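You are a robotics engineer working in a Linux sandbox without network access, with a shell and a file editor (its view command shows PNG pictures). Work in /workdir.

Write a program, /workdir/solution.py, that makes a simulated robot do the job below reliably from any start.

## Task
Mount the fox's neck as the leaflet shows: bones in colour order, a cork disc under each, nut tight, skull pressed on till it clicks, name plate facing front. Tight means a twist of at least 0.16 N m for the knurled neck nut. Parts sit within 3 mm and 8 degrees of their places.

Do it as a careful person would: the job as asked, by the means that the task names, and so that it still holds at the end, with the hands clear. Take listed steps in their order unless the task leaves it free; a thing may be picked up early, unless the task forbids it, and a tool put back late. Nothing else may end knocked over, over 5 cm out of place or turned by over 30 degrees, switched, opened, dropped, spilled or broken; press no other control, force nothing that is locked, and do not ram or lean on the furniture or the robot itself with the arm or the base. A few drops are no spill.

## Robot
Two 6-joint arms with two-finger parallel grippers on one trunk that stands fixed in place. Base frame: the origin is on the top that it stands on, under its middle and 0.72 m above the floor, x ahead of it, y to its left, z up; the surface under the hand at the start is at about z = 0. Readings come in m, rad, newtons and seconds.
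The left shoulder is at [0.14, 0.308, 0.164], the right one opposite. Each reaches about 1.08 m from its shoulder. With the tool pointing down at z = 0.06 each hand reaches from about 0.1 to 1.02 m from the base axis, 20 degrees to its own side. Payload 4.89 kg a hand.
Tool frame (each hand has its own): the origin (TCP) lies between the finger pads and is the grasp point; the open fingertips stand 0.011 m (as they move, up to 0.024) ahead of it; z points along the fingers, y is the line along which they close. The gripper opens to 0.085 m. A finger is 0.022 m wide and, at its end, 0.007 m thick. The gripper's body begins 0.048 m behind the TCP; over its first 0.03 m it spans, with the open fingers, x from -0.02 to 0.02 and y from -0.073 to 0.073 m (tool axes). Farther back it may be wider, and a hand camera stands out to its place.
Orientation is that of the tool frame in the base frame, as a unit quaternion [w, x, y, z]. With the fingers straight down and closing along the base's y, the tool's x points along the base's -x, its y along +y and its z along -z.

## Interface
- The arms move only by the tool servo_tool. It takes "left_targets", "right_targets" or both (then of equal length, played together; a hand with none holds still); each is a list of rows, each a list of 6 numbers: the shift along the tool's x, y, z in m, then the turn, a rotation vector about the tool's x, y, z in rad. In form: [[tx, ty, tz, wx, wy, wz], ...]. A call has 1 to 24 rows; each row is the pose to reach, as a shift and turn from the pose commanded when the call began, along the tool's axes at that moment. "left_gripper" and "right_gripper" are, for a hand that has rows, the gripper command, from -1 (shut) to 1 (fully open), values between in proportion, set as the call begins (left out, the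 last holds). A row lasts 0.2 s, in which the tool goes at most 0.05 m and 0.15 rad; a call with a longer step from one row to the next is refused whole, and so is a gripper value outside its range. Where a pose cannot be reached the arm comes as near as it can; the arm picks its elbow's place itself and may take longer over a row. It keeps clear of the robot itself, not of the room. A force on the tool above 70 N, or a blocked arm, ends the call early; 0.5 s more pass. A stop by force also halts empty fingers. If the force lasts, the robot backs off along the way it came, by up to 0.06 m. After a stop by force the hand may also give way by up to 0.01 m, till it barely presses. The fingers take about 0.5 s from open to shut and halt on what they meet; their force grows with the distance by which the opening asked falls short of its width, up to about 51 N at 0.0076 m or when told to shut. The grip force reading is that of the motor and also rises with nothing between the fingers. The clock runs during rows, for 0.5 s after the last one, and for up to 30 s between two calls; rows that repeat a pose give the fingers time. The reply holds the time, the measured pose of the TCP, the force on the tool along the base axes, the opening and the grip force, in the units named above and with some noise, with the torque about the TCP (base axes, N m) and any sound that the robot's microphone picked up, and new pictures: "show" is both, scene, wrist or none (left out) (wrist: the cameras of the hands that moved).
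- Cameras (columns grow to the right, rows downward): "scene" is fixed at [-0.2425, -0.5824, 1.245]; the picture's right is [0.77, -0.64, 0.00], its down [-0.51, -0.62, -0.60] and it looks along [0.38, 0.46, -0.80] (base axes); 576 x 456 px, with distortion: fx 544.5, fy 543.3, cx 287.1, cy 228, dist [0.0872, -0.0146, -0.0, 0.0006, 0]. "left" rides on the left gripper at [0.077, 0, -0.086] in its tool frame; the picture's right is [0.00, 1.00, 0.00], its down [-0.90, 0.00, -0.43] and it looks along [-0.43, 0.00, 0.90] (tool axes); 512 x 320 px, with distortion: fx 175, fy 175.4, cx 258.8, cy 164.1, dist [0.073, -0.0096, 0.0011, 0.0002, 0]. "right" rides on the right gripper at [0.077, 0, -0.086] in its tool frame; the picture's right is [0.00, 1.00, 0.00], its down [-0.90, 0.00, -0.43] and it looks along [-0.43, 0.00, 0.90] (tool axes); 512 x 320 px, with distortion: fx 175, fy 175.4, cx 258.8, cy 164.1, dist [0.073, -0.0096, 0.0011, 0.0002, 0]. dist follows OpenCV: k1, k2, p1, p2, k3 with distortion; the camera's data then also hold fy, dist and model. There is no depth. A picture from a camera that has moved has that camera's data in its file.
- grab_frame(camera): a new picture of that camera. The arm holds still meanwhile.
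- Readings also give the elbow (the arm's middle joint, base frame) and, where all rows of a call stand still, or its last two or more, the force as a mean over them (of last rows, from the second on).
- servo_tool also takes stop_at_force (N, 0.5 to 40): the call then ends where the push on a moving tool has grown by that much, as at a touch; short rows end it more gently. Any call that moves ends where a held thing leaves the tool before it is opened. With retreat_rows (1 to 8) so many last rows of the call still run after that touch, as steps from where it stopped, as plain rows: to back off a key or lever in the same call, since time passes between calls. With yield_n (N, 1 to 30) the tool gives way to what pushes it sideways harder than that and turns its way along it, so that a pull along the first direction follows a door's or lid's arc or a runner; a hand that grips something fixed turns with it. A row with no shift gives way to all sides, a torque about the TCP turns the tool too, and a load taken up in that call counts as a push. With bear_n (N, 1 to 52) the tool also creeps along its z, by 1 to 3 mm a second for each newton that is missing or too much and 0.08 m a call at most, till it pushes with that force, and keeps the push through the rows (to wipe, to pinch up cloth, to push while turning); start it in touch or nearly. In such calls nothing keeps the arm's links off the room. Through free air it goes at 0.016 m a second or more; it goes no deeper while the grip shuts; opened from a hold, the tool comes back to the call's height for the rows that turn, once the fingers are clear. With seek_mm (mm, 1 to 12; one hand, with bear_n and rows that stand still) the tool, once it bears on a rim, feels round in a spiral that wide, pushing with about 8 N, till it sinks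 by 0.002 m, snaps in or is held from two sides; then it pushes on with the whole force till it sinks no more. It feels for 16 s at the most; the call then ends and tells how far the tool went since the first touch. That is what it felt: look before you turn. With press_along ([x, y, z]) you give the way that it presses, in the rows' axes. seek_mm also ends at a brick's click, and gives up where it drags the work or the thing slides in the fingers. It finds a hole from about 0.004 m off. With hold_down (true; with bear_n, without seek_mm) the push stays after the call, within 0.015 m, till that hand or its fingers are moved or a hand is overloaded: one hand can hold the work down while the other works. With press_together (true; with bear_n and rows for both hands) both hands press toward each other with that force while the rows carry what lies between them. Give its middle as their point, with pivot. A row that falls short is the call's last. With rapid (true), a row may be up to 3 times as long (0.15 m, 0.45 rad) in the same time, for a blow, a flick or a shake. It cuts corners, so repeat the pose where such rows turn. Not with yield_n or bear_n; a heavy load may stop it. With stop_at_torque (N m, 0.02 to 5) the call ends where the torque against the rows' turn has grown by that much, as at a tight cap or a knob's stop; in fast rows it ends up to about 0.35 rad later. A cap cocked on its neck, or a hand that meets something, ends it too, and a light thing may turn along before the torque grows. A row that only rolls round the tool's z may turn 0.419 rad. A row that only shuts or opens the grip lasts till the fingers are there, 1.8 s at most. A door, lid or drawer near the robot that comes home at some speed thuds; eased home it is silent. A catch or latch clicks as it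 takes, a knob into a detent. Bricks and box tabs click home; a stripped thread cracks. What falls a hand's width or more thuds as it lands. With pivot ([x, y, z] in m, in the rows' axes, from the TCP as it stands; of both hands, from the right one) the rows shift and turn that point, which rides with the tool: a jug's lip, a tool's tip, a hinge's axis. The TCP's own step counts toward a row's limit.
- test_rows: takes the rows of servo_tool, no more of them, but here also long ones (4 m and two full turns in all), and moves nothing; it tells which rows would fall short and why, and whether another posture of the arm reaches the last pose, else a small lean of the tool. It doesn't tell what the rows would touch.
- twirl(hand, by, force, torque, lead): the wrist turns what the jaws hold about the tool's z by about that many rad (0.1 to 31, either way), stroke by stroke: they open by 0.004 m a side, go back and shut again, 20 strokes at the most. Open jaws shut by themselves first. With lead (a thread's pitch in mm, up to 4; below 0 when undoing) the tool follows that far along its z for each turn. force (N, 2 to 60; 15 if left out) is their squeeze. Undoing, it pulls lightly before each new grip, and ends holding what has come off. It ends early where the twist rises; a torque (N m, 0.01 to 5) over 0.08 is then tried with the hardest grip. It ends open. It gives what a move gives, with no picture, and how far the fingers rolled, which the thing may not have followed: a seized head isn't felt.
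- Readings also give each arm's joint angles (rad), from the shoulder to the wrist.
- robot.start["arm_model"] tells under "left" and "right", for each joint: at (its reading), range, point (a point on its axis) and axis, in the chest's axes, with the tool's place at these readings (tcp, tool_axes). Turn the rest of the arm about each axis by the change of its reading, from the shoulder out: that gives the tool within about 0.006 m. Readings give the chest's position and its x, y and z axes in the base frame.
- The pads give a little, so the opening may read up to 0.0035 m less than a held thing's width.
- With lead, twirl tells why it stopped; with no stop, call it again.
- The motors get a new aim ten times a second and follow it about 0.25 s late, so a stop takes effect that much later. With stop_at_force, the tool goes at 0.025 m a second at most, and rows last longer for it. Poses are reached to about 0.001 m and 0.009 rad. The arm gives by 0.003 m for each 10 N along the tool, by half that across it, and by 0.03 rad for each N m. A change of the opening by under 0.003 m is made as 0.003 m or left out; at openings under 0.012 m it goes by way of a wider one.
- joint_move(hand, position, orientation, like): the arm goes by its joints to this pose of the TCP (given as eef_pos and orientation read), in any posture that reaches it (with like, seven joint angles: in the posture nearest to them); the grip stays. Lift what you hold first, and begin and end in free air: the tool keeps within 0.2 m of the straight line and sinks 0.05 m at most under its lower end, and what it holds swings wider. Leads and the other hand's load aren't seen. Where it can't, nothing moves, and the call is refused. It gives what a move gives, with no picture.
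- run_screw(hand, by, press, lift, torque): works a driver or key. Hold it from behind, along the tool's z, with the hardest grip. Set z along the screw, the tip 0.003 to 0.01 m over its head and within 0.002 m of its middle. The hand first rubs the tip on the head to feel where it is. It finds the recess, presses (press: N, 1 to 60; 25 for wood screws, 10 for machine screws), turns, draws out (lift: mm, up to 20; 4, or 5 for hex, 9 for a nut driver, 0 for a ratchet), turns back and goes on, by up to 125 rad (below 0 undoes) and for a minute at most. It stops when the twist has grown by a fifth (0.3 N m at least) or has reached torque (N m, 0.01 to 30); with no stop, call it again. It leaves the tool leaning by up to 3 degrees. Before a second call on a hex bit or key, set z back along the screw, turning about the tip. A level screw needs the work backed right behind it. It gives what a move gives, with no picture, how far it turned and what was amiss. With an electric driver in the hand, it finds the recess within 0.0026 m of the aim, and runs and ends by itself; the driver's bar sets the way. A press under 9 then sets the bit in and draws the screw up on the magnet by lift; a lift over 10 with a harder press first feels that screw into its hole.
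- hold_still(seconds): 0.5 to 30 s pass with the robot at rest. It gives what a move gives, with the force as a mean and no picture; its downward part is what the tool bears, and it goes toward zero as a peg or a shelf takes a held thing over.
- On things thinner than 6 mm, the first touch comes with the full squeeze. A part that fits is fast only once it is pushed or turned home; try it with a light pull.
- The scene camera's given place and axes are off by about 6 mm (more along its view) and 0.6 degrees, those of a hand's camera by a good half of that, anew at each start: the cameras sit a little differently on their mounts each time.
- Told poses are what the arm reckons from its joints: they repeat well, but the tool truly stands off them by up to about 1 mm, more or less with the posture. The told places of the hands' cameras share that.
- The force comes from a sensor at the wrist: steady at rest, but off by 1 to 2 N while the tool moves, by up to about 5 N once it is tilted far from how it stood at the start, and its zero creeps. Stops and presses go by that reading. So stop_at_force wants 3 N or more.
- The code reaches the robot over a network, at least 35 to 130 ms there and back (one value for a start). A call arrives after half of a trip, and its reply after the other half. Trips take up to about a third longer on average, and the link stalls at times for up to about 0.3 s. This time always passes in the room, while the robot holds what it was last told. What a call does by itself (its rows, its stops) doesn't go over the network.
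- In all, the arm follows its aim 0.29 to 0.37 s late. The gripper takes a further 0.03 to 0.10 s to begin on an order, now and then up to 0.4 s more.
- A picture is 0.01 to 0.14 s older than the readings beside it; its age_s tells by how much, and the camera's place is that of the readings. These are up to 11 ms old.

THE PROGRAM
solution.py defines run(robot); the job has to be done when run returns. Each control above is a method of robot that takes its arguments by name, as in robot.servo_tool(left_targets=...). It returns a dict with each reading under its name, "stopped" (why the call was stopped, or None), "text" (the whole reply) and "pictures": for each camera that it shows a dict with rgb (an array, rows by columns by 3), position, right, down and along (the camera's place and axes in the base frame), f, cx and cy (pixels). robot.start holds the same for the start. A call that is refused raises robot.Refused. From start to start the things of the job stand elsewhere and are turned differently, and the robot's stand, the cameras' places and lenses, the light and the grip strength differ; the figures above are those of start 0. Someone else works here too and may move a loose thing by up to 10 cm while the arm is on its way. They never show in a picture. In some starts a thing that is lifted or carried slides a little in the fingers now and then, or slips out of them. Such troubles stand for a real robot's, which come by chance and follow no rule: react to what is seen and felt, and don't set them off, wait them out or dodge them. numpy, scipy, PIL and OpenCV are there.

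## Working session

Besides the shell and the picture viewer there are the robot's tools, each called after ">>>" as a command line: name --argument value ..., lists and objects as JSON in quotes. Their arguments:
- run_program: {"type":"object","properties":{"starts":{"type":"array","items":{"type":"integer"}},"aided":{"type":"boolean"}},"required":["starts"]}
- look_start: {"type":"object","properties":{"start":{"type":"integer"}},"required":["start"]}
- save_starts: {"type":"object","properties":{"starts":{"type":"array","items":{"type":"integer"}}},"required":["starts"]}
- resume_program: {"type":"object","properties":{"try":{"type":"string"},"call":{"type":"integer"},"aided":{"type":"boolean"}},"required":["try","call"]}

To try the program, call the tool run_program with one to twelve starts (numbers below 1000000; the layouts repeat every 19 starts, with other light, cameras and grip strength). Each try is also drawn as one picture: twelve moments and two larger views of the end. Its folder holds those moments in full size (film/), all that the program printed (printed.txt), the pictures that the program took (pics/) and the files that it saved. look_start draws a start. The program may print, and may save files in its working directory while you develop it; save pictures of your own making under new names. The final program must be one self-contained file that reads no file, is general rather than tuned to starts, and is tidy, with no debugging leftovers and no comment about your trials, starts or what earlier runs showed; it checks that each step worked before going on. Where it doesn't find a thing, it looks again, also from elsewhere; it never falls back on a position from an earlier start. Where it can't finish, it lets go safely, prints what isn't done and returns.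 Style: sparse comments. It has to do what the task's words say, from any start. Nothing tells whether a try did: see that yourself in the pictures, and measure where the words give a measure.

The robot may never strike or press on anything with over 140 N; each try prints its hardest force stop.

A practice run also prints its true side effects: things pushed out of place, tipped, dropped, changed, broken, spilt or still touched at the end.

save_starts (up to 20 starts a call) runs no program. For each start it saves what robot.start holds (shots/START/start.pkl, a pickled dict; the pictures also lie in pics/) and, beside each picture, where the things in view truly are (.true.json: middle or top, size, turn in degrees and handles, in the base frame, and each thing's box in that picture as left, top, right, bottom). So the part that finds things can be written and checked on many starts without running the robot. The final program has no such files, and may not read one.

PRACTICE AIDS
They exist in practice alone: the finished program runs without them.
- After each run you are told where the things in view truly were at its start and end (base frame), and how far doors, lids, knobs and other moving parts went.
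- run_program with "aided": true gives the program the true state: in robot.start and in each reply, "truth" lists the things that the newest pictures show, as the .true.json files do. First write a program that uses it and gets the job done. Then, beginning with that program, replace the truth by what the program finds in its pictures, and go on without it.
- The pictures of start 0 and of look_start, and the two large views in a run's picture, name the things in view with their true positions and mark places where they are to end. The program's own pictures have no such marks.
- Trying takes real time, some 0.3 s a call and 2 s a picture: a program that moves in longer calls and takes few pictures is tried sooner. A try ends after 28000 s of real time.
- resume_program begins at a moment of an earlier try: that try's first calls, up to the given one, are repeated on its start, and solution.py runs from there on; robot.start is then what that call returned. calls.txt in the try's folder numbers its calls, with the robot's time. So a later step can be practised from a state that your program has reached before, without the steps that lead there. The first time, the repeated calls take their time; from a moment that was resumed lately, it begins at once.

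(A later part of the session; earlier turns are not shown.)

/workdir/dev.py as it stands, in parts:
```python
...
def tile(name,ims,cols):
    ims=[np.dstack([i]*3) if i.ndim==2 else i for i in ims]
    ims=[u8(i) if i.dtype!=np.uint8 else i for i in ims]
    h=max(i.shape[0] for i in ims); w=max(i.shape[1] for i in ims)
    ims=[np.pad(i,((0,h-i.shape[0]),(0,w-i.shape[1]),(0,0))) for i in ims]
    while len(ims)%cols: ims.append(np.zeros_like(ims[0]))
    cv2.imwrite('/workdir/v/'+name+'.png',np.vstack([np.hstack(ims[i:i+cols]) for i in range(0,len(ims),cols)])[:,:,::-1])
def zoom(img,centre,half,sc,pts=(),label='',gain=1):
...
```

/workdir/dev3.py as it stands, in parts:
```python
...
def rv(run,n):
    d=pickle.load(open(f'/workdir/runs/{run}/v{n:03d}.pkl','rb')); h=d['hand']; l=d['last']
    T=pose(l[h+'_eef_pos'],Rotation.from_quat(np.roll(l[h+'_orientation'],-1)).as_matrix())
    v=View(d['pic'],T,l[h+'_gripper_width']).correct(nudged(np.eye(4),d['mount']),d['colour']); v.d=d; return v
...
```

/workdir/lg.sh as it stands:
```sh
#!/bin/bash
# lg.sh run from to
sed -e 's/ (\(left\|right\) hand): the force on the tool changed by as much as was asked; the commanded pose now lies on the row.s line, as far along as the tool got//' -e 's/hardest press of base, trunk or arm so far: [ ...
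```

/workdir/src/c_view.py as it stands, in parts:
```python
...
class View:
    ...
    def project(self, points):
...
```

```bash
cd /workdir && cat src/h_job.py
```

```text
# The job.

TILT = 0.87  # The lean at which the hand and its camera pass beside the rod.
HOVER = 0.06
# Camera places (x, y, z, tilt) from which an arm looks the table over; y is toward its own side.
LOOKOUTS = [(0.39, 0.25, 0.39, 0.3), (0.39, 0.08, 0.44, 0.3), (0.24, 0.12, 0.42, 0.15), (0.47, 0.36, 0.42, 0.5)]


def grasp_on(part, turn, tilt, lowest=-np.inf):
    """The tool's pose in a part's frame. With no turn, the wrist is toward the part's -x."""
    R = hand_axes(np.pi + turn, tilt)
    finger_end = np.array([-0.011 if tilt else 0, 0, fingertip(part.width)])
    return pose(np.r_[part.grip[:2], max(part.low, lowest)] - R @ finger_end, R)


def opening_for(part):
    return part.width + (0.026 if part in (PLATE, SKULL) else 0.01)


class Job:
    def __init__(self, robot):
        self.robot, self.reply = robot, robot.start
        self.scene = Scene()
        self.arms = self.left, self.right = Arm(self, 'left'), Arm(self, 'right')

    def rod_yaw(self, arm):
        """The hand's yaw for work at the rod, in the plinth's frame."""
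        return 1.0 if arm is self.left else np.pi / 2

    def park(self, arm):
        x, y, yaw = (0.27, 0.49, 0.0) if arm is self.left else (0.35, -0.36, 1.2)
        goal = pose((x, y, 0.3), hand_axes(yaw, TILT))
        if gap(arm.pose, goal)[0] > 0.02:
            arm.travel(goal)

    def survey(self, arm, lookouts):
        views = []
        for x, y, z, tilt in lookouts:
            arm.travel(camera_at((x, y if arm is self.left else -y, z), 0, tilt), OPEN)
            views.append(arm.look())
        return views

    def prepare(self):
        """Finds the board, the plinth and the parts, and calibrates both cameras."""
        for arm in self.arms:
            arm.move(moved(arm.aim, UP * max(0.33 - arm.aim[2, 3], 0)), opening=OPEN)
        views = {self.left: [], self.right: []}
        for lookouts in (LOOKOUTS[1::-1], LOOKOUTS[2:]):
            views[self.right] += self.survey(self.right, lookouts)
            views[self.left] += self.survey(self.left, lookouts)
            if self.find_furniture(views):
                break
            self.park(self.left)
        else:
            raise Trouble('the board and the plinth were not found')
        every = views[self.left] + views[self.right]
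        self.scene.find_stands(every)
        self.scene.update(every)
        for arm in (self.right, self.left):
            self.park(self.left if arm is self.right else self.right)
            self.sight_rod(arm, views[arm])

    def find_furniture(self, views):
        every = views[self.left] + views[self.right]
        board = self.scene.board = find_board(every)
        if board is None:
            return False
        for arm in self.arms:
            arm.board_colour = board_colour(views[arm], board)
            arm.mount = calibrate(views[arm], [], rough_mount(views[arm]), None)[0]
            for view in views[arm]:
                arm.corrected(view)
        found = locate(every, PLINTH, BOARD_TOP + PLINTH_HEIGHT, board, BOARD_HALF, 3)
        note('board', board[:3, 3] * 1e3, 'plinth', [(round(float(s), 2), T[:2, 3] * 1e3) for s, T in found])  #dbg
        if found and found[0][0] > SURE - 0.1:
            self.scene.plinth = slot_in_front(every, found[0][1])
        return self.scene.plinth is not None

    def sight_rod(self, arm, far_views):
        """Measures the rod from close by, in the posture in which the arm works at it."""
        rod = self.scene.plinth @ flat(*ROD_FOOT, self.rod_yaw(arm))
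        views = []
        for place in [(0.085, 0.035, 0.277), (0.085, -0.07, 0.277), (0.06, -0.01, 0.31)]:
            arm.travel(rod @ camera_at(place, 0, TILT), OPEN)
            views.append(arm.look())
        arm.mount, arm.plinth, share = calibrate(far_views, views, arm.mount, self.scene.plinth)
        note('calibrated', arm.side, arm.mount * 1e3, put(arm.plinth, ROD_FOOT) * 1e3, '%.2f' % share)  #dbg
        if share < 0.4:
            raise Trouble('the rod could not be measured')
        self.scene.plinth = arm.plinth

    def whereabouts(self, part):
        """A loose part of this kind; if none is known, it is looked for from several places."""
        for lookouts in (None, LOOKOUTS[:2], LOOKOUTS[2:]):
            for arm in self.arms[::-1] if part in BONES + [NUT] else self.arms:
                if lookouts:
                    self.park(self.left if arm is self.right else self.right)
                    views = self.survey(arm, lookouts)
                    self.scene.find_stands(views)
                    self.scene.update(views)
                things = [t for t in self.scene.loose if t.part is part]
                if things:
                    return max(things, key=lambda t: t.T[2, 3] * 100 + t.T[0, 3] + 0.3 * t.T[1, 3])
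        raise Trouble(f'the {part.name} was not found')

    def grasp_pose(self, thing, turn, tilt):
        on_stand = self.scene.stand_under(thing.part, thing.T)
        return thing.T @ grasp_on(thing.part, turn, tilt, -np.inf if on_stand else 0.6 * MM)

    def choose_grasp(self, arm, thing, turns, tilts):
        """The first of the roomiest grasps, as turn and tilt, or None if there is none."""
        room, best = arm.measurer(thing), (0.0015, None)
        narrow, wide = hand_balls(opening_for(thing.part)), hand_balls(OPEN)
        for tilt, turn in itertools.product(tilts, turns):
            grasp = self.grasp_pose(thing, turn, tilt)
            least = min(room(arm.linkage.inverse(moved(grasp, UP * rise)), balls) - need for rise, balls, need
                        in [(0, narrow, 0), (0.015, narrow, 0), (0.035, narrow, 0), (HOVER, wide, 0.01)])
            if min(least, 0.007) > best[0] + 0.001:
                best = min(least, 0.007), (turn, tilt)
        return best[1]

    def turns_for(self, arm, thing, either_way=False):
        if thing.part.period:
            return [0, np.pi] if either_way else [0]
        liked = 0.6 if arm is self.left else 0.0
        return [liked + np.radians(d) - np.pi - yaw_of(thing.T) for d in sorted(range(-165, 181, 15), key=abs)]

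    def take(self, arm, thing, turn, tilt):
        """Looks at a thing from above and picks it up; returns False if it is not as was thought."""
        part, expected = thing.part, thing.T
        self.park(self.left if arm is self.right else self.right)
        hover = moved(self.grasp_pose(thing, turn, tilt), UP * HOVER)
        arm.travel(hover, OPEN)
        view = arm.look()
        self.scene.update([view], 0.15)
        if thing not in self.scene.loose or gap(thing.T, expected)[0] > 0.012:
            return False
        if part in (SKULL, PLATE):
            self.second_look(arm, thing, view)
        note('take', part.name, thing.T[:3, 3] * 1e3, np.degrees(rotvec(thing.T[:3, :3])), 'turn %.2f tilt %.2f' % (turn, tilt))  #dbg
        if self.choose_grasp(arm, thing, [turn], [tilt]) is None:
            return False
        grasp = self.grasp_pose(thing, turn, tilt)
        arm.move(moved(grasp, UP * 0.05), moved(grasp, UP * 0.035), opening=opening_for(part))
        arm.feel(-UP * 0.027, 4)
        arm.feel(UP * (grasp[2, 3] - arm.aim[2, 3]), 4, 0.002)
        if arm.pose[2, 3] > grasp[2, 3] + 0.003:
            self.withdraw(arm)
            raise Trouble(f'the fingers met something on the way to the {part.name}')
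        arm.grip(part.width - (0.006 if tilt else 0.01))
        if not arm.has_part() or abs(arm.reading('gripper_width') - part.width + MM) > 0.004:
            arm.grip(opening_for(part))
            self.withdraw(arm)
            raise Trouble(f'the {part.name} did not sit in the fingers as it should')
        self.scene.loose.remove(thing)
        arm.part, arm.in_hand = part, inv(arm.pose) @ thing.T
        arm.in_hand[1, 3] -= put(arm.in_hand, part.grip)[1]
        if not part.period:
            arm.in_hand = arm.in_hand @ flat(0, 0, 0, turn)
        arm.move(moved(arm.aim, UP * 0.015), moved(arm.aim, UP * HOVER), step=0.01)
        return True

    def second_look(self, arm, thing, view):
        """Measures a tall thing from two sides."""
        room, views = arm.measurer(), [view]
        places = [moved(arm.aim, arm.aim[:3, 1] * side + UP * 0.01) for side in (0.05, -0.05, 0.03, -0.03)]
        for place in places:
            if room(arm.linkage.inverse(place), arm.balls()) > 0.01:
                arm.travel(place)
                views.append(arm.look())
                break
        if thing.part is SKULL:
            thing.T, score = refine(views, SKULL, thing.T, [0.003, 0.003, 0.002, 0.1, 0.1, 0.1], (6, 4, 3, 2, 1.5))
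        else:
            shape = HOLDER if self.scene.stand_under(PLATE, thing.T) else WHOLE_PLATE
            thing.T, score = refine(views, shape, thing.T, [0.003, 0.003, 0, 0, 0, 0.03], (4, 3, 2, 1.5))
            self.slot, share = sight_slot(views, arm.plinth)
            note('slot', put(self.slot, SLOT_FLOOR) * 1e3, np.degrees(yaw_of(self.slot)), '%.2f' % share)  #dbg
        note('second look %.2f' % score)  #dbg

    def withdraw(self, arm):
        """Backs the open fingers away from what is between them."""
        arm.move(arm.aim @ pose((0, 0, -0.02)), arm.aim @ pose((0, 0, -0.06)), step=0.02)

    def pick(self, arm, part, tilt):
        """Gets a part into the hand, held as it must be for mounting."""
        for _ in range(6):
            thing = self.whereabouts(part)
            self.park(self.left if arm is self.right else self.right)
            grasp = self.choose_grasp(arm, thing, self.turns_for(arm, thing), [tilt])
            if grasp is None:
                self.lay_ready(thing, arm, tilt)
            elif self.take(arm, thing, *grasp):
                return
        raise Trouble(f'the {part.name} could not be picked up')

    def lay_ready(self, thing, user, user_tilt):
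        """Moves a thing to a free place where the arm that mounts it can take hold of it."""
        for arm in self.arms if thing.T[1, 3] > 0 else self.arms[::-1]:
            grasp = self.choose_grasp(arm, thing, self.turns_for(arm, thing, True), [0, 0.45, TILT])
            if grasp:
                if self.take(arm, thing, *grasp):
                    self.put_down(arm, user, user_tilt)
                return
        raise Trouble(f'the {thing.part.name} lies where no hand gets at it')

    def put_down(self, arm, user, user_tilt):
        """Lays the held part on a free place of the board, turned as it will be mounted."""
        part, room = arm.part, arm.measurer()
        places = grid(self.scene.board, BOARD_HALF - 0.05, 0.02, BOARD_TOP).reshape(-1, 3)
        boxes, wanted = self.scene.obstacles(), yaw_of(self.scene.plinth @ self.scene.seat(part))
        for place in sorted(places, key=lambda p: norm(p - arm.part_pose[:3, 3])):
            thing = Thing(part, flat(*place, wanted if part.period else yaw_of(arm.part_pose)))
            goal = thing.T @ inv(arm.in_hand)
            if (boxes.distance(carried(thing.T, part_balls(part))) > 0.025
                    and min(room(arm.linkage.inverse(moved(goal, UP * rise)), hand_balls(opening_for(part)))
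                            for rise in (0.003, HOVER)) > 0.006
                    and self.choose_grasp(user, thing, self.turns_for(user, thing), [user_tilt])):
                break
        else:
            raise Trouble(f'there is no free place for the {part.name}')
        note('put down', part.name, place * 1e3)  #dbg
        arm.travel(moved(goal, UP * HOVER))
        arm.move(moved(goal, UP * 0.03))
        if not arm.feel(-UP * 0.022, 4):
            arm.feel(-UP * 0.014, 3.5, 0.0015)
        self.scene.loose.append(Thing(part, flat(*arm.part_pose[:2, 3], BOARD_TOP, yaw_of(arm.part_pose))))
        self.release(arm)

    def release(self, arm):
        part, arm.part = arm.part, None
        arm.grip(opening_for(part))
        self.withdraw(arm)

    def present(self, arm, target, rise):
        """Carries the held part over a pose on the plinth, and checks its hold and the plinth there."""
        arm.travel(moved(arm.plinth @ target, UP * rise) @ inv(arm.in_hand))
        view = arm.look()
        shape = WHOLE_PLATE if arm.part is PLATE else arm.part
        spread = [0.003, 0.0007, 0.002, 0.02, 0.05, 0.04 * bool(shape.period)]
        if shape is NUT:
            spread = [0.002, 0.0007, 0, 0, 0, 0]
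        T, score = refine([view], shape, arm.part_pose, spread, (6, 4, 2.5, 1.5, 1.5))
        D = inv(arm.part_pose) @ T  #dbg
        note('in hand', shape.name, (put(D, shape.grip) - shape.grip) * 1e3, np.degrees(rotvec(D[:3, :3])), '%.2f' % score)  #dbg
        if score < 0.3 and arm.part not in (PLATE, DISC):
            raise Trouble(f'the {shape.name} has shifted in the fingers')
        if score >= 0.3:
            arm.in_hand = inv(arm.pose) @ T
        return view

    def find_hole(self, arm, target):
        """Lowers the held part until the rod's tip is in its hole; returns its pose there."""
        probes = [(0, 0)] + [r * np.array([np.cos(a), np.sin(a)]) for r, count in ((0.0015, 6), (0.003, 12))
                             for a in np.arange(count) * 2 * np.pi / count]
        for offset in probes:
            over = moved(target, [*offset, 0.004])
            arm.move(moved(arm.aim, UP * max(over[2, 3] - arm.part_pose[2, 3], 0)), over @ inv(arm.in_hand), step=0.01)
            arm.settle(over)
            unloaded = arm.force
            if not arm.feel(-UP * 0.012, 3.5, 0.0012) or arm.part_pose[2, 3] < target[2, 3] - 0.004:
                return unloaded
        raise Trouble(f'the {arm.part.name} did not go onto the rod')

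    def slide_down(self, arm, height, unloaded):
        """Guides the held part down the rod to a height, giving way to the rod's side push."""
        stalls = 0
        while arm.part_pose[2, 3] > height + 0.0012:
            left = arm.part_pose[2, 3] - height
            on_taper = arm.part_pose[2, 3] > arm.plinth[2, 3] + SQUARE_LENGTH - 0.006
            way, step = (min(left - 0.006, 0.03 if on_taper else 0.06), 0.002 if on_taper else 0.005)
            if way < 0.004:
                way, step = left, 0.0015
            if arm.feel(-UP * way, 4.5 + 1.5 * stalls, step):
                if arm.part_pose[2, 3] < height + 0.004:
                    return
                stalls += 1
                if stalls > 8:
                    raise Trouble(f'the {arm.part.name} sticks on the rod')
            push = (arm.force - unloaded) * [1, 1, 0]
            if norm(push) > 1.2:
                arm.aim, before = moved(arm.aim, push / norm(push) * min(0.0002 * norm(push), 0.001)), arm.aim
                goal, arm.aim = arm.aim, before
                arm.follow([goal])

    def thread(self, arm, part):
        """Mounts the collar, a disc or a bone."""
        self.pick(arm, part, TILT)
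        seat = self.scene.seat(part)
        tip = flat(*ROD_FOOT[:2], ROD_LENGTH, self.rod_yaw(arm) - np.pi)
        self.present(arm, tip, 0.03)
        unloaded = self.find_hole(arm, arm.plinth @ tip)
        self.slide_down(arm, (arm.plinth @ seat)[2, 3] + (0.0045 if part is DISC else -0.0005), unloaded)
        note('seated', part.name, (arm.part_pose - arm.plinth @ seat)[:3, 3] * 1e3)  #dbg
        self.scene.mounted.append(Thing(part, seat))
        self.release(arm)

    def set_plate(self, arm):
        self.pick(arm, PLATE, 0)
        seat = self.scene.seat(PLATE)
        held = arm.in_hand
        self.present(arm, moved(seat, (-0.03, 0, 0)), 0.031)
        if gap(held, arm.in_hand)[0] < 0.002:
            arm.in_hand = held
        over = moved(self.slot @ seat, UP * 0.013)
        arm.move(moved(over, UP * 0.015) @ inv(arm.in_hand), over @ inv(arm.in_hand), step=0.01)
        arm.settle(over)
        for radius in (0.002, 0.004, None):
            arm.feel(UP * (over[2, 3] - 0.016 - arm.part_pose[2, 3]), 4, 0.0015)
            if arm.part_pose[2, 3] < over[2, 3] - 0.0105:
                break
            if radius is None:
                raise Trouble('the name plate did not go into its slot')
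            arm.seek(8, radius)
        note('seated plate', (arm.part_pose - arm.plinth @ seat)[:3, 3] * 1e3)  #dbg
        self.scene.mounted.append(Thing(PLATE, seat))
        self.release(arm)

    def screw_nut(self, arm):
        self.pick(arm, NUT, 0)
        seat, tip = self.scene.seat(NUT), flat(*ROD_FOOT[:2], ROD_LENGTH, np.pi)
        self.present(arm, tip, 0.03)
        over = moved(arm.plinth @ tip, UP * 0.004)
        arm.move(over @ inv(arm.in_hand), step=0.01)
        arm.settle(over)
        for radius in (0.002, 0.004, None):
            arm.feel(-UP * 0.025, 4, 0.0015)
            if arm.part_pose[2, 3] < over[2, 3] - 0.012:
                break
            if radius is None:
                raise Trouble('the nut did not go onto the rod')
            arm.seek(8, radius)
        arm.part = None
        working = moved(arm.aim, UP * ((arm.plinth @ seat)[2, 3] + 0.006 + fingertip(NUT.width) - arm.aim[2, 3]))
        for _ in range(5):
            arm.grip(NUT.width + 0.01)
            arm.move(working)
            self.reply = self.robot.twirl(hand=arm.side, by=4 * np.pi, force=15, torque=0.22, lead=1.0)
            arm.aim = arm.pose
            note('twirl', arm.pose[:3, 3] * 1e3, 'yaw %.2f' % yaw_of(arm.pose), self.reply['text'].split('\n')[-3:], self.reply['stopped'], [k for k in self.reply if 'left' not in k and 'right' not in k])  #dbg
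            if self.reply['stopped']:
                break
        arm.grip(0.016); y0 = yaw_of(arm.pose); note('torque', arm.reading('wrist_torque') * 1e3)  #dbg
        arm.send([arm.aim @ flat(0, 0, 0, 0.004 * (i + 1)) for i in range(20)], stop_at_torque=0.18); note('torque', arm.reading('wrist_torque') * 1e3, 'turned %.3f' % wrap(y0 - yaw_of(arm.pose)))  #dbg
        arm.send([arm.aim] * 3); note('torque', arm.reading('wrist_torque') * 1e3, 'turned %.3f' % wrap(y0 - yaw_of(arm.pose)))  #dbg
        self.scene.mounted.append(Thing(NUT, seat))
        arm.grip(opening_for(NUT))
        self.withdraw(arm)
        self.park(arm); side_look(self)  #dbg

    def press_skull(self, arm):
        self.pick(arm, SKULL, 0)
        seat, tip = self.scene.seat(SKULL), flat(*ROD_FOOT[:2], ROD_LENGTH, np.pi / 2)
        self.present(arm, tip, 0.035)
        over = moved(arm.plinth @ tip, UP * 0.006)
        arm.move(over @ inv(arm.in_hand), step=0.01)
        arm.settle(over)
        for radius in (0.003, 0.005, None):
            arm.feel(-UP * 0.02, 4, 0.0015)
            if arm.part_pose[2, 3] < over[2, 3] - 0.011:
                break
            if radius is None:
                raise Trouble('the skull did not go onto the rod')
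            arm.seek(8, radius)
        for _ in range(8):
            arm.follow([moved(arm.aim, -UP * 0.003)])
            if 'snap' in self.reply['text'] or arm.force[2] > 50:
                break
        self.scene.mounted.append(Thing(SKULL, seat))
        self.release(arm)
        side_look(self)  #dbg

    def mount(self, part):
        if part is PLATE:
            self.set_plate(self.left)
        elif part is NUT:
            self.screw_nut(self.right)
        elif part is SKULL:
            self.press_skull(self.left)
        else:
            self.thread(self.right if part in BONES else self.left, part)

    def recover(self):
        for arm in self.arms:
            if arm.part:
                arm.move(moved(arm.aim, UP * 0.03))
                self.put_down(arm, arm, TILT if arm.part in BONES + [COLLAR, DISC] else 0)

    def run(self):
        self.prepare()
        for number, part in enumerate(STEPS):
            for attempt in range(4):
                try:
                    note('STEP', number, part.name); keep_state(self, number)  #dbg
                    self.mount(part)
                    break
                except Trouble as trouble:
                    print(f'{part.name}: {trouble}')
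                    note('TROUBLE', trouble)  #dbg
                    self.recover()
            else:
                print('Not done:', ', '.join(p.name for p in STEPS[number:]))
                break
        for arm in self.arms:
            self.park(arm)


def run(robot):
    Job(robot).run()
```

```bash
cd /workdir && for s in 3 4 5 6 7 8 9 10 11 13 14 15; do echo "== $s"; grep -a -E "TROUBLE|^torque|^twirl|leant|heard|put down|gone" runs/016_start$s/log.txt | grep -av "heard: a snap" | cut -c1-210 | head -14; done 2>&1 | head -170
```

```text
== 3
gone cork disc [221.2 273.8  18. ] 0.48
TROUBLE the purple bone was not found
TROUBLE the purple bone was not found
TROUBLE the purple bone was not found
TROUBLE the purple bone was not found
== 4
put down purple bone [ 380. -402.    9.]
TROUBLE the part slipped out of the fingers
put down yellow bone [ 360. -282.    9.]
TROUBLE the orange bone did not sit in the fingers as it should
gone orange bone [ 215.7 -379.     9. ] 0.00
twirl [301.1  79.7 247.5] yaw -3.14 ['chest axes: [[1.0, 0.0, 0.0], [0.0, 1.0, 0.0], [0.0, 0.0, 1.0]]', 'fingers rolled: 12.566', 'strokes: 6'] None ['stopped', 'text', 'time_s', 'chest position', 'chest axes',
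twirl [300.6  79.7 246.3] yaw 3.13 ['chest axes: [[1.0, 0.0, 0.0], [0.0, 1.0, 0.0], [0.0, 0.0, 1.0]]', 'fingers rolled: 12.566', 'strokes: 6'] None ['stopped', 'text', 'time_s', 'chest position', 'chest axes', 
twirl [301.4  79.7 247.8] yaw -3.14 ['chest axes: [[1.0, 0.0, 0.0], [0.0, 1.0, 0.0], [0.0, 0.0, 1.0]]', 'fingers rolled: 12.566', 'strokes: 6'] None ['stopped', 'text', 'time_s', 'chest position', 'chest axes',
twirl [299.8  79.8 248.8] yaw 3.03 ['fingers rolled: 0.017', 'strokes: 2', 'stopped: the twist at the wrist rose to the torque asked for'] the twist at the wrist rose to the torque asked for ['stopped', 'text',
torque [-100.  -30.  -10.]
torque [-110.  -60.   10.] turned 0.004
torque [-100.  -30.  -10.] turned 0.004
TROUBLE the part slipped out of the fingers
TROUBLE the skull was not found
== 5
twirl [299.9  80.  247.3] yaw 3.14 ['chest axes: [[1.0, 0.0, 0.0], [0.0, 1.0, 0.0], [0.0, 0.0, 1.0]]', 'fingers rolled: 12.566', 'strokes: 6'] None ['stopped', 'text', 'time_s', 'chest position', 'chest axes', 
twirl [300.4  79.6 247.3] yaw 3.14 ['chest axes: [[1.0, 0.0, 0.0], [0.0, 1.0, 0.0], [0.0, 0.0, 1.0]]', 'fingers rolled: 12.566', 'strokes: 6'] None ['stopped', 'text', 'time_s', 'chest position', 'chest axes', 
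twirl [300.   79.3 247.8] yaw -3.14 ['chest axes: [[1.0, 0.0, 0.0], [0.0, 1.0, 0.0], [0.0, 0.0, 1.0]]', 'fingers rolled: 12.566', 'strokes: 6'] None ['stopped', 'text', 'time_s', 'chest position', 'chest axes',
twirl [298.7  79.6 248.8] yaw 3.05 ['fingers rolled: 0.017', 'strokes: 2', 'stopped: the twist at the wrist rose to the torque asked for'] the twist at the wrist rose to the torque asked for ['stopped', 'text',
torque [ 40. 170. -30.]
torque [-10. 180.   0.] turned 0.000
torque [-40. 100.   0.] turned 0.002
1084.3 l 2 P [301.   80.9 232.1] e [ 0.3  0.7 10.3] F [-1.8  5.4 25.7] w 42.0 heard: snap
== 6
twirl [299.7  80.  247.3] yaw 3.13 ['chest axes: [[1.0, 0.0, 0.0], [0.0, 1.0, 0.0], [0.0, 0.0, 1.0]]', 'fingers rolled: 12.566', 'strokes: 6'] None ['stopped', 'text', 'time_s', 'chest position', 'chest axes', 
twirl [300.  80. 248.] yaw 3.13 ['chest axes: [[1.0, 0.0, 0.0], [0.0, 1.0, 0.0], [0.0, 0.0, 1.0]]', 'fingers rolled: 12.566', 'strokes: 6'] None ['stopped', 'text', 'time_s', 'chest position', 'chest axes', 'fi
twirl [300.6  80.  247.8] yaw -2.04 ['fingers rolled: 11.798', 'strokes: 7', 'stopped: the twist at the wrist rose to the torque asked for'] the twist at the wrist rose to the torque asked for ['stopped', 'text
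torque [ 10. -40. -50.]
torque [ 10. -10. -30.] turned 0.004
torque [-10. -50. -40.] turned 0.004
== 7
twirl [300.5  80.7 247.5] yaw 3.14 ['chest axes: [[1.0, 0.0, 0.0], [0.0, 1.0, 0.0], [0.0, 0.0, 1.0]]', 'fingers rolled: 12.566', 'strokes: 6'] None ['stopped', 'text', 'time_s', 'chest position', 'chest axes', 
twirl [300.5  80.5 246.6] yaw 3.14 ['chest axes: [[1.0, 0.0, 0.0], [0.0, 1.0, 0.0], [0.0, 0.0, 1.0]]', 'fingers rolled: 12.566', 'strokes: 6'] None ['stopped', 'text', 'time_s', 'chest position', 'chest axes', 
twirl [300.8  80.4 246.7] yaw -2.05 ['fingers rolled: 11.798', 'strokes: 7', 'stopped: the twist at the wrist rose to the torque asked for'] the twist at the wrist rose to the torque asked for ['stopped', 'text
torque [-140.  160.  -30.]
torque [-170.  150.  -10.] turned 0.003
torque [-130.  180.  -30.] turned 0.003
1078.6 l 2 P [301.7  80.6 230. ] e [ 1.4  0.8 11.7] F [-0.4  6.2 28.6] w 42.0 heard: snap
== 8
twirl [300.4  79.6 248.4] yaw -3.14 ['chest axes: [[1.0, 0.0, 0.0], [0.0, 1.0, 0.0], [0.0, 0.0, 1.0]]', 'fingers rolled: 12.566', 'strokes: 6'] None ['stopped', 'text', 'time_s', 'chest position', 'chest axes',
twirl [300.2  79.7 245.9] yaw -3.14 ['chest axes: [[1.0, 0.0, 0.0], [0.0, 1.0, 0.0], [0.0, 0.0, 1.0]]', 'fingers rolled: 12.566', 'strokes: 6'] None ['stopped', 'text', 'time_s', 'chest position', 'chest axes',
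twirl [300.4  79.4 247.8] yaw -1.83 ['fingers rolled: 11.798', 'strokes: 7', 'stopped: the twist at the wrist rose to the torque asked for'] the twist at the wrist rose to the torque asked for ['stopped', 'text
torque [-140.   80.  -10.]
torque [-150.  100.   10.] turned 0.000
torque [-150.   30.   10.] turned 0.000
== 9
TROUBLE the part slipped out of the fingers
TROUBLE the name plate was not found
TROUBLE the name plate was not found
TROUBLE the name plate was not found
== 10
twirl [299.9  79.8 247.5] yaw 3.12 ['chest axes: [[1.0, 0.0, 0.0], [0.0, 1.0, 0.0], [0.0, 0.0, 1.0]]', 'fingers rolled: 12.566', 'strokes: 6'] None ['stopped', 'text', 'time_s', 'chest position', 'chest axes', 
twirl [299.6  79.8 247.5] yaw 3.13 ['chest axes: [[1.0, 0.0, 0.0], [0.0, 1.0, 0.0], [0.0, 0.0, 1.0]]', 'fingers rolled: 12.566', 'strokes: 6'] None ['stopped', 'text', 'time_s', 'chest position', 'chest axes', 
twirl [300.4  79.6 246.9] yaw -2.06 ['fingers rolled: 11.833', 'strokes: 7', 'stopped: the twist at the wrist rose to the torque asked for'] the twist at the wrist rose to the torque asked for ['stopped', 'text
torque [  30. -100.  -20.]
torque [ 50. -70.  20.] turned 0.003
torque [ 50. -90.  10.] turned 0.003
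1055.8 l 2 P [301.7  79.3 229.6] e [ 1.3  0.3 10.5] F [ 0.2  7.9 24.6] w 41.6 heard: snap
== 11
  77.2 l 5 T [405.3 339.2  33.6] e [ 0.1 -0.   0.4] F [ 0.5 -1.   2. ] w 50.4 4 the left wrist leant on something, up to 8 N
twirl [300.1  79.2 248. ] yaw 3.14 ['chest axes: [[1.0, 0.0, 0.0], [0.0, 1.0, 0.0], [0.0, 0.0, 1.0]]', 'fingers rolled: 12.566', 'strokes: 6'] None ['stopped', 'text', 'time_s', 'chest position', 'chest axes', 
twirl [301.   78.9 246.6] yaw -3.14 ['chest axes: [[1.0, 0.0, 0.0], [0.0, 1.0, 0.0], [0.0, 0.0, 1.0]]', 'fingers rolled: 12.566', 'strokes: 6'] None ['stopped', 'text', 'time_s', 'chest position', 'chest axes',
twirl [300.7  79.3 248.7] yaw -2.06 ['fingers rolled: 11.798', 'strokes: 7', 'stopped: the twist at the wrist rose to the torque asked for'] the twist at the wrist rose to the torque asked for ['stopped', 'text
torque [-10.  50. -10.]
torque [10. 40. 30.] turned 0.006
torque [ 0. 60. 20.] turned 0.006
1102.3 l 2 P [301.9  80.4 229.5] e [ 1.4  0.6 11.3] F [ 1.5  5.  27.1] w 42.1 heard: snap
== 13
put down yellow bone [ 360. -302.    9.]
twirl [300.4  79.3 247.7] yaw 3.13 ['chest axes: [[1.0, 0.0, 0.0], [0.0, 1.0, 0.0], [0.0, 0.0, 1.0]]', 'fingers rolled: 12.566', 'strokes: 6'] None ['stopped', 'text', 'time_s', 'chest position', 'chest axes', 
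twirl [300.5  79.2 247.4] yaw 3.14 ['chest axes: [[1.0, 0.0, 0.0], [0.0, 1.0, 0.0], [0.0, 0.0, 1.0]]', 'fingers rolled: 12.566', 'strokes: 6'] None ['stopped', 'text', 'time_s', 'chest position', 'chest axes', 
twirl [300.8  79.8 248.3] yaw -2.06 ['fingers rolled: 11.781', 'strokes: 7', 'stopped: the twist at the wrist rose to the torque asked for'] the twist at the wrist rose to the torque asked for ['stopped', 'text
torque [-180.  330.   30.]
torque [-190.  320.   60.] turned 0.004
torque [-230.  340.   50.] turned 0.004
1130.3 l 2 P [300.2  81.1 231. ] e [ 0.4  1.4 10.2] F [-4.6  5.1 25.6] w 42.1 heard: snap
== 14
gone yellow bone [ 364.4 -310.7    9. ] 0.00
 871.9 r 13 P [438.7  -1.3 246.4] e [139.2 -80.9 -25.7] F [ 0.  -0.4 -0.4] w 16.1 heard: thud stopped in row 6 (right hand): the held thing left the tool; the commanded pose is now the measured one
TROUBLE the part slipped out of the fingers
twirl [299.5  79.5 248.2] yaw 3.14 ['chest axes: [[1.0, 0.0, 0.0], [0.0, 1.0, 0.0], [0.0, 0.0, 1.0]]', 'fingers rolled: 12.566', 'strokes: 6'] None ['stopped', 'text', 'time_s', 'chest position', 'chest axes', 
twirl [300.1  79.6 247.8] yaw 3.14 ['chest axes: [[1.0, 0.0, 0.0], [0.0, 1.0, 0.0], [0.0, 0.0, 1.0]]', 'fingers rolled: 12.566', 'strokes: 6'] None ['stopped', 'text', 'time_s', 'chest position', 'chest axes', 
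twirl [299.6  79.4 248.8] yaw -1.97 ['fingers rolled: 11.833', 'strokes: 7', 'stopped: the twist at the wrist rose to the torque asked for'] the twist at the wrist rose to the torque asked for ['stopped', 'text
torque [ 80. -30. -30.]
torque [ 60.   0. -10.] turned 0.000
torque [ 30. -30.   0.] turned 0.000
1115.2 l 2 P [300.5  80.3 231.8] e [0.2 0.2 7.4] F [ 0.3  3.9 18.2] w 42.0 heard: snap
== 15
put down yellow bone [ 380. -302.    9.]
twirl [300.6  80.  247.2] yaw 3.13 ['head pan, tilt: [0.019, 1.096]', 'fingers rolled: 12.566', 'strokes: 6'] None ['stopped', 'text', 'time_s', 'chest position', 'chest axes', 'head pan, tilt', 'fingers rolled
twirl [300.8  79.9 245.6] yaw -3.14 ['head pan, tilt: [0.019, 1.096]', 'fingers rolled: 12.566', 'strokes: 6'] None ['stopped', 'text', 'time_s', 'chest position', 'chest axes', 'head pan, tilt', 'fingers rolle
twirl [300.4  79.3 246.2] yaw -1.92 ['fingers rolled: 11.781', 'strokes: 7', 'stopped: the twist at the wrist rose to the torque asked for'] the twist at the wrist rose to the torque asked for ['stopped', 'text
torque [ 120. -120.   20.]
torque [ 110. -180.   30.] turned 0.000
torque [ 140. -120.   30.] turned -0.002
1127.9 l 2 P [300.6  80.1 231.5] e [-0.1 -0.4 10.3] F [-5.9  2.3 25.7] w 42.1 head pan, tilt: [0.019, 1.096] heard: snap
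```

```bash
cd /workdir && ls runs/016_start4 | head -30; ls runs/016_start4/film | head -20; cat dev3.py; cat dev.py | head -40; tail -25 runs/016_start9/log.txt | cut -c1-250
```

```text
calls.txt
film
film.png
log.txt
pics
printed.txt
solution.py
state00.pkl
state01.pkl
state02.pkl
state03.pkl
state04.pkl
state05.pkl
state06.pkl
state07.pkl
state08.pkl
state09.pkl
state10.pkl
state11.pkl
state12.pkl
state13.pkl
state14.pkl
state15.pkl
state16.pkl
state17.pkl
state18.pkl
state19.pkl
v001.pkl
v002.pkl
v003.pkl
00_0s.png
01_67s.png
02_103s.png
03_166s.png
04_232s.png
05_325s.png
06_451s.png
07_626s.png
08_818s.png
09_1043s.png
10_1294s.png
11_1446s.png
from dev import *
def rv(run,n):
    d=pickle.load(open(f'/workdir/runs/{run}/v{n:03d}.pkl','rb')); h=d['hand']; l=d['last']
    T=pose(l[h+'_eef_pos'],Rotation.from_quat(np.roll(l[h+'_orientation'],-1)).as_matrix())
    v=View(d['pic'],T,l[h+'_gripper_width']).correct(nudged(np.eye(4),d['mount']),d['colour']); v.d=d; return v
def draw(v,part,T,half=60,sc=4,label='',gain=1.3,more=()):
    pts=[v.project(put(U,outline(v,U,p.solids)[0])) for p,U in [(part,T),*more]]
    return zoom(v.rgb,v.project(put(T,part.points.mean(0))),half,sc,pts,label,gain)
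import glob,pickle,os
def source(): return ''.join(open(f).read() for f in sorted(glob.glob('/workdir/src/*.py')))
exec(compile(source(),'src','exec'))
np.set_printoptions(precision=2,suppress=True,linewidth=200)
RUNS={s:f'/workdir/runs/012_start{s}' for s in (0,2,4,6,7,9,14)}; RUNS[8]='/workdir/runs/011_start8'
def load(s,name):
    f=(RUNS[s] if s in RUNS else s)+'/'+name+'.pkl'
    return pickle.load(open(f,'rb')) if os.path.exists(f) else None
def u8(im): return np.clip(im*255,0,255).astype(np.uint8)
def tile(name,ims,cols):
    ims=[np.dstack([i]*3) if i.ndim==2 else i for i in ims]
    ims=[u8(i) if i.dtype!=np.uint8 else i for i in ims]
    h=max(i.shape[0] for i in ims); w=max(i.shape[1] for i in ims)
    ims=[np.pad(i,((0,h-i.shape[0]),(0,w-i.shape[1]),(0,0))) for i in ims]
    while len(ims)%cols: ims.append(np.zeros_like(ims[0]))
    cv2.imwrite('/workdir/v/'+name+'.png',np.vstack([np.hstack(ims[i:i+cols]) for i in range(0,len(ims),cols)])[:,:,::-1])
def zoom(img,centre,half,sc,pts=(),label='',gain=1):
    hx,hy=(half,half) if np.isscalar(half) else half
    M=np.array([[sc,0,(hx-centre[0])*sc],[0,sc,(hy-centre[1])*sc]],float)
    im=u8(cv2.warpAffine(img,M,(int(2*hx*sc),int(2*hy*sc)),flags=cv2.INTER_CUBIC)*gain)
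    if im.ndim==2: im=np.dstack([im]*3)
    im=np.ascontiguousarray(im)
    for k,p in enumerate(pts):
        for q in np.array(p).reshape(-1,2)@M[:,:2].T+M[:,2]:
            if abs(q).max()<1e4: cv2.circle(im,(int(q[0]*16),int(q[1]*16)),12,[(0,255,255),(255,255,0),(255,0,255),(255,255,255)][k%4],-1,cv2.LINE_AA,4)
    cv2.putText(im,label,(3,12),0,0.42,(255,255,0),1)
    return im
   view v030
TROUBLE the name plate was not found
STEP 1 name plate
 221.3 r 14 T [ 350.6 -359.9  300.1] e [0.6 0.1 0.1] F [ 3.3  2.3 -0.7] w 85.2
 224.4 l 12 T [436.8 249.9 285.6] e [-0.4 -0.1  0.2] F [ 0.1  0.8 -0.6] w 85.2
   view v031
 226.9 l 8 T [436.4  80.2 335.3] e [-0.8  0.2 -0.1] F [-0.1  0.5 -0.4] w 85.2
   view v032
 231.8 l 16 T [270.4 489.7 300.6] e [ 0.4 -0.3  0.6] F [-1.5 -0.6 -0.3] w 85.2
 235.6 r 15 T [ 436.9 -249.3  285.3] e [-0.3  0.7 -0.1] F [0.6 0.6 0.1] w 85.2
   view v033
 238.1 r 8 T [436.6 -80.1 335.3] e [-0.6 -0.1 -0.1] F [0.7 0.5 0.3] w 85.2
   view v034
 243.0 r 15 T [ 349.6 -359.8  299.4] e [-0.4  0.2 -0.6] F [ 3.2  2.6 -0.5] w 85.2
 246.6 l 14 T [302.1 120.2 323.7] e [-0.2  0.2  0.1] F [ 0.   0.9 -0.2] w 85.2
   view v035
 249.8 l 12 T [495.7 359.8 308.3] e [ 0.2 -0.2  0.2] F [-0.4 -0.1  0.1] w 85.2
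   view v036
 253.7 l 11 T [270.5 490.1 299.9] e [ 0.5  0.1 -0.1] F [-1.1 -0.7 -0.1] w 85.2
 257.7 r 16 T [ 302.7 -119.8  324.3] e [0.4 0.2 0.7] F [-0.1  0.3 -0.1] w 85.2
   view v037
 261.0 r 12 T [ 495.7 -360.3  308.1] e [ 0.2 -0.3  0. ] F [0.9 2.  0. ] w 85.2
   view v038
TROUBLE the name plate was not found
 265.5 r 14 T [ 349.2 -359.9  299.9] e [-0.8  0.1 -0.1] F [ 3.1  2.5 -0.8] w 85.2
```

```bash
cd /workdir && ./lg.sh 016_start9 1 2 250 | head -40; echo; grep -a -n "found\|stand\|gone" runs/016_start3/log.txt | head -30
```

```text
STEP 1 name plate
 116.9 l 22 T [220.3 118.9 283.6] e [-0.2 -0.1  0.3] F [ 0.2 -0.4  0.3] w 85.2
 120.4 l 14 T [192.  120.8 114.6] e [-1.  -0.1  0.6] F [-0.1  0.1  0.1] w 85.2
   view v013
 122.3 l 5 T [242.2 119.9 123.5] e [-0.4 -0.1 -0.6] F [ 0.2  0.4 -0.1] w 85.2
   view v014
slot [246. 110.  24.] 0.2071873800203269 0.97
second look 0.52
take name plate [191.8 110.   14. ] [ 0.   0.  89.7] turn 0.00 tilt 0.00
 124.0 l 4 T [191.5 122.2  89.7] e [-0.4  0.2  0.7] F [ 0.1  0.  -0.1] w 30.7
 126.1 l 7 T [191.8 121.8  62.2] e [ 0.  -0.2 -0.1] F [0.4 0.3 0.2] w 30.7 4
 128.1 l 6 T [192.2 121.6  54.3] e [ 0.4 -0.4  0.3] F [ 1.   0.4 -0.2] w 30.7 4
 129.8 l 3 T [192.2 121.6  54.3] e [ 0.4 -0.4  0.3] F [ 1.   0.2 -0.1] w 4.8
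 132.0 l 8 P [191.6 110.2  73.6] e [-0.1 -0.2 -0.1] F [-0.1  0.1 -0.4] w 0.0 stopped in row 8 (left hand): the held thing left the tool; the commanded pose is now the measured one
TROUBLE the part slipped out of the fingers
STEP 1 name plate
 136.2 l 17 T [437.7 249.9 285.4] e [ 0.5 -0.1  0. ] F [-0.8  0.2 -0.6] w 85.2
   view v015
 138.6 l 8 T [436.8  79.2 335.5] e [-0.4 -0.8  0.1] F [-0.1  0.4 -0.4] w 85.2
   view v016
 143.5 l 16 T [270.  489.3 300.2] e [ 0.  -0.7  0.2] F [-1.4 -0.4  0.1] w 85.2
 147.3 r 15 T [ 436.5 -249.6  285.6] e [-0.7  0.4  0.2] F [0.3 0.6 0. ] w 85.2
   view v017
 149.7 r 8 T [437.  -79.5 334.4] e [-0.2  0.5 -1. ] F [0.9 0.4 0.1] w 85.2
   view v018
 154.6 r 15 T [ 349.4 -359.9  300.3] e [-0.6  0.1  0.3] F [ 3.1  2.7 -0.7] w 85.2
 158.2 l 14 T [302.5 120.3 323.8] e [0.2 0.3 0.2] F [0.1 0.2 0.1] w 85.2
   view v019
 161.5 l 12 T [495.5 360.1 307.7] e [ 0.   0.1 -0.4] F [-0.7 -0.3 -0.6] w 85.2
   view v020
 165.4 l 11 T [270.  490.  299.8] e [ 0.   0.  -0.2] F [-1.3 -0.7 -0.8] w 85.2
 169.3 r 16 T [ 302.5 -120.   323.5] e [ 0.2  0.  -0.1] F [ 0.1 -0.1 -0.1] w 85.2
   view v021
 172.6 r 12 T [ 494.9 -360.3  307.6] e [-0.6 -0.3 -0.5] F [ 0.9  1.9 -0.1] w 85.2
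   view v022
TROUBLE the name plate was not found
STEP 1 name plate
 177.1 r 14 T [ 350.1 -359.6  300.2] e [0.1 0.4 0.2] F [ 3.3  2.4 -1. ] w 85.2
 180.3 l 12 T [436.8 249.5 285.5] e [-0.4 -0.5  0.1] F [-0.2  0.  -0.4] w 85.2
   view v023

13:stand skull [0.92, 0.33, 0.29, 0.29, 0.28, 0.27, 0.27, 0.25, 0.24, 0.24]
14:stand name plate [0.97, 0.64, 0.59, 0.48, 0.3, 0.23, 0.21, 0.21, 0.19, 0.19]
15:stand cork disc [0.95, 0.93, 0.91, 0.89, 0.89, 0.86, 0.85, 0.81, 0.47, 0.44]
16:found collar [399.2 374.8   9. ] 0 0.95
17:found blue bone [ 288.4 -291.4    9. ] -90 0.79
18:found teal bone [ 441.5 -292.4    9. ] -90 0.79
19:found green bone [ 213.7 -291.3    9. ] -93 0.85
20:found yellow bone [ 376.1 -310.1    9. ] 74 0.85
21:found orange bone [ 213.7 -380.5    9. ] -91 0.93
22:found red bone [ 213.6 -192.     9. ] -92 0.91
23:found pink bone [ 288.7 -379.4    9. ] -90 0.86
24:found nut [448.4 -20.3   9. ] 0 0.83
126:gone cork disc [221.2 273.8  18. ] 0.48
127:found cork disc [278. 343.   9.] 0 0.90
143:TROUBLE the purple bone was not found
165:TROUBLE the purple bone was not found
187:TROUBLE the purple bone was not found
209:TROUBLE the purple bone was not found
```

View /workdir/runs/016_start9/film.png

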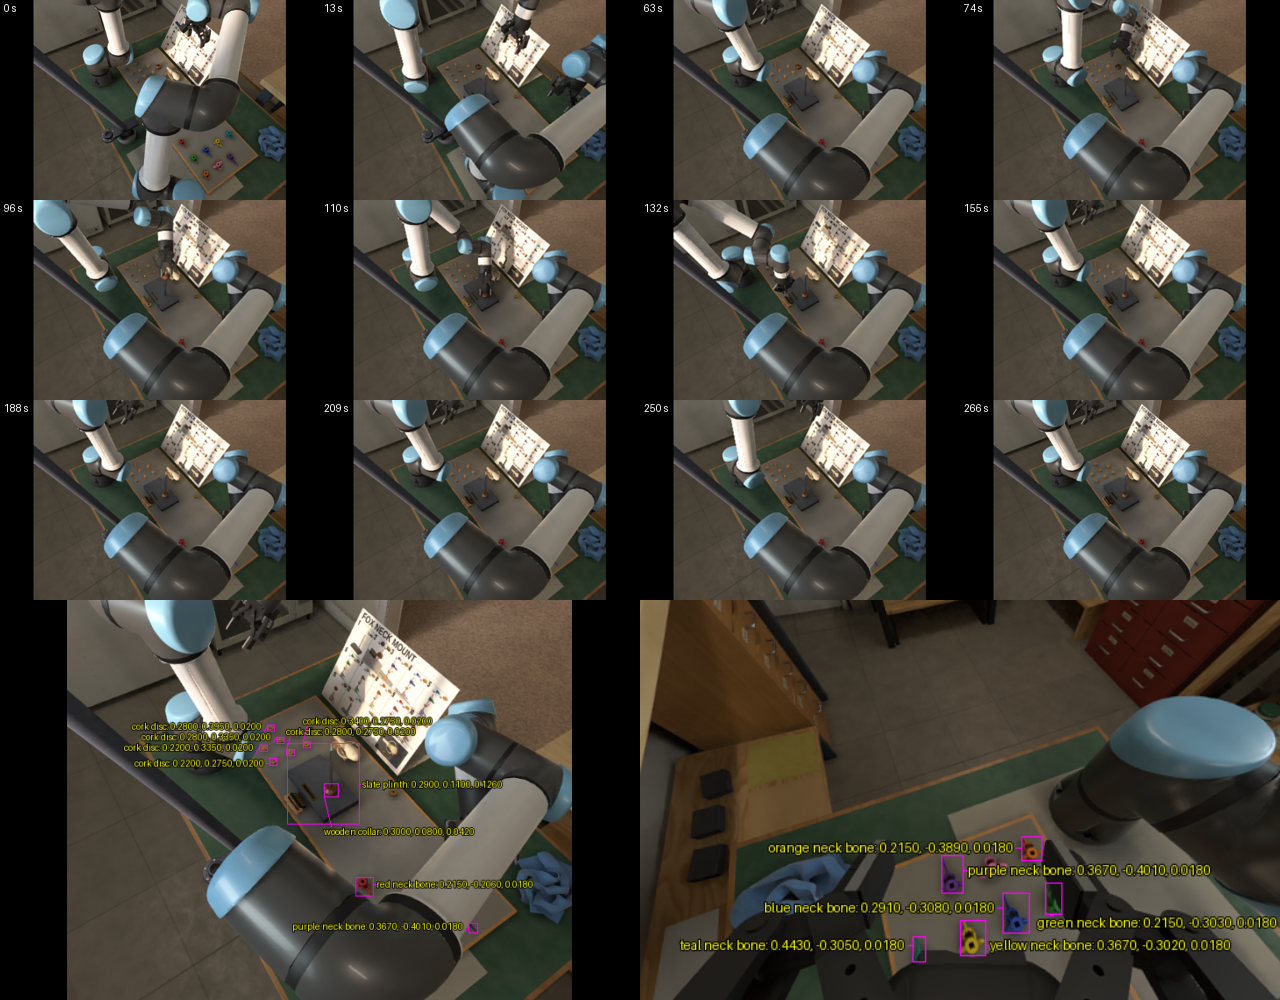

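```bash
cd /workdir && cat > t.py <<'E'
from dev3 import *
ims=[]
for n in (16,19):
    v=rv('016_start9',n); ims.append(zoom(v.rgb,v.project(np.array([0.2,0.11,0.02])),(90,60),4,label=str(n),gain=1.3))
for n in (1,2):
    v=rv('016_start3',n); ims.append(zoom(v.rgb,v.project(np.array([0.367,-0.401,0.02])),(90,60),4,label=str(n),gain=1.3))
tile('a',ims,2)
E
python3 t.py
```

```text
(no output)
```

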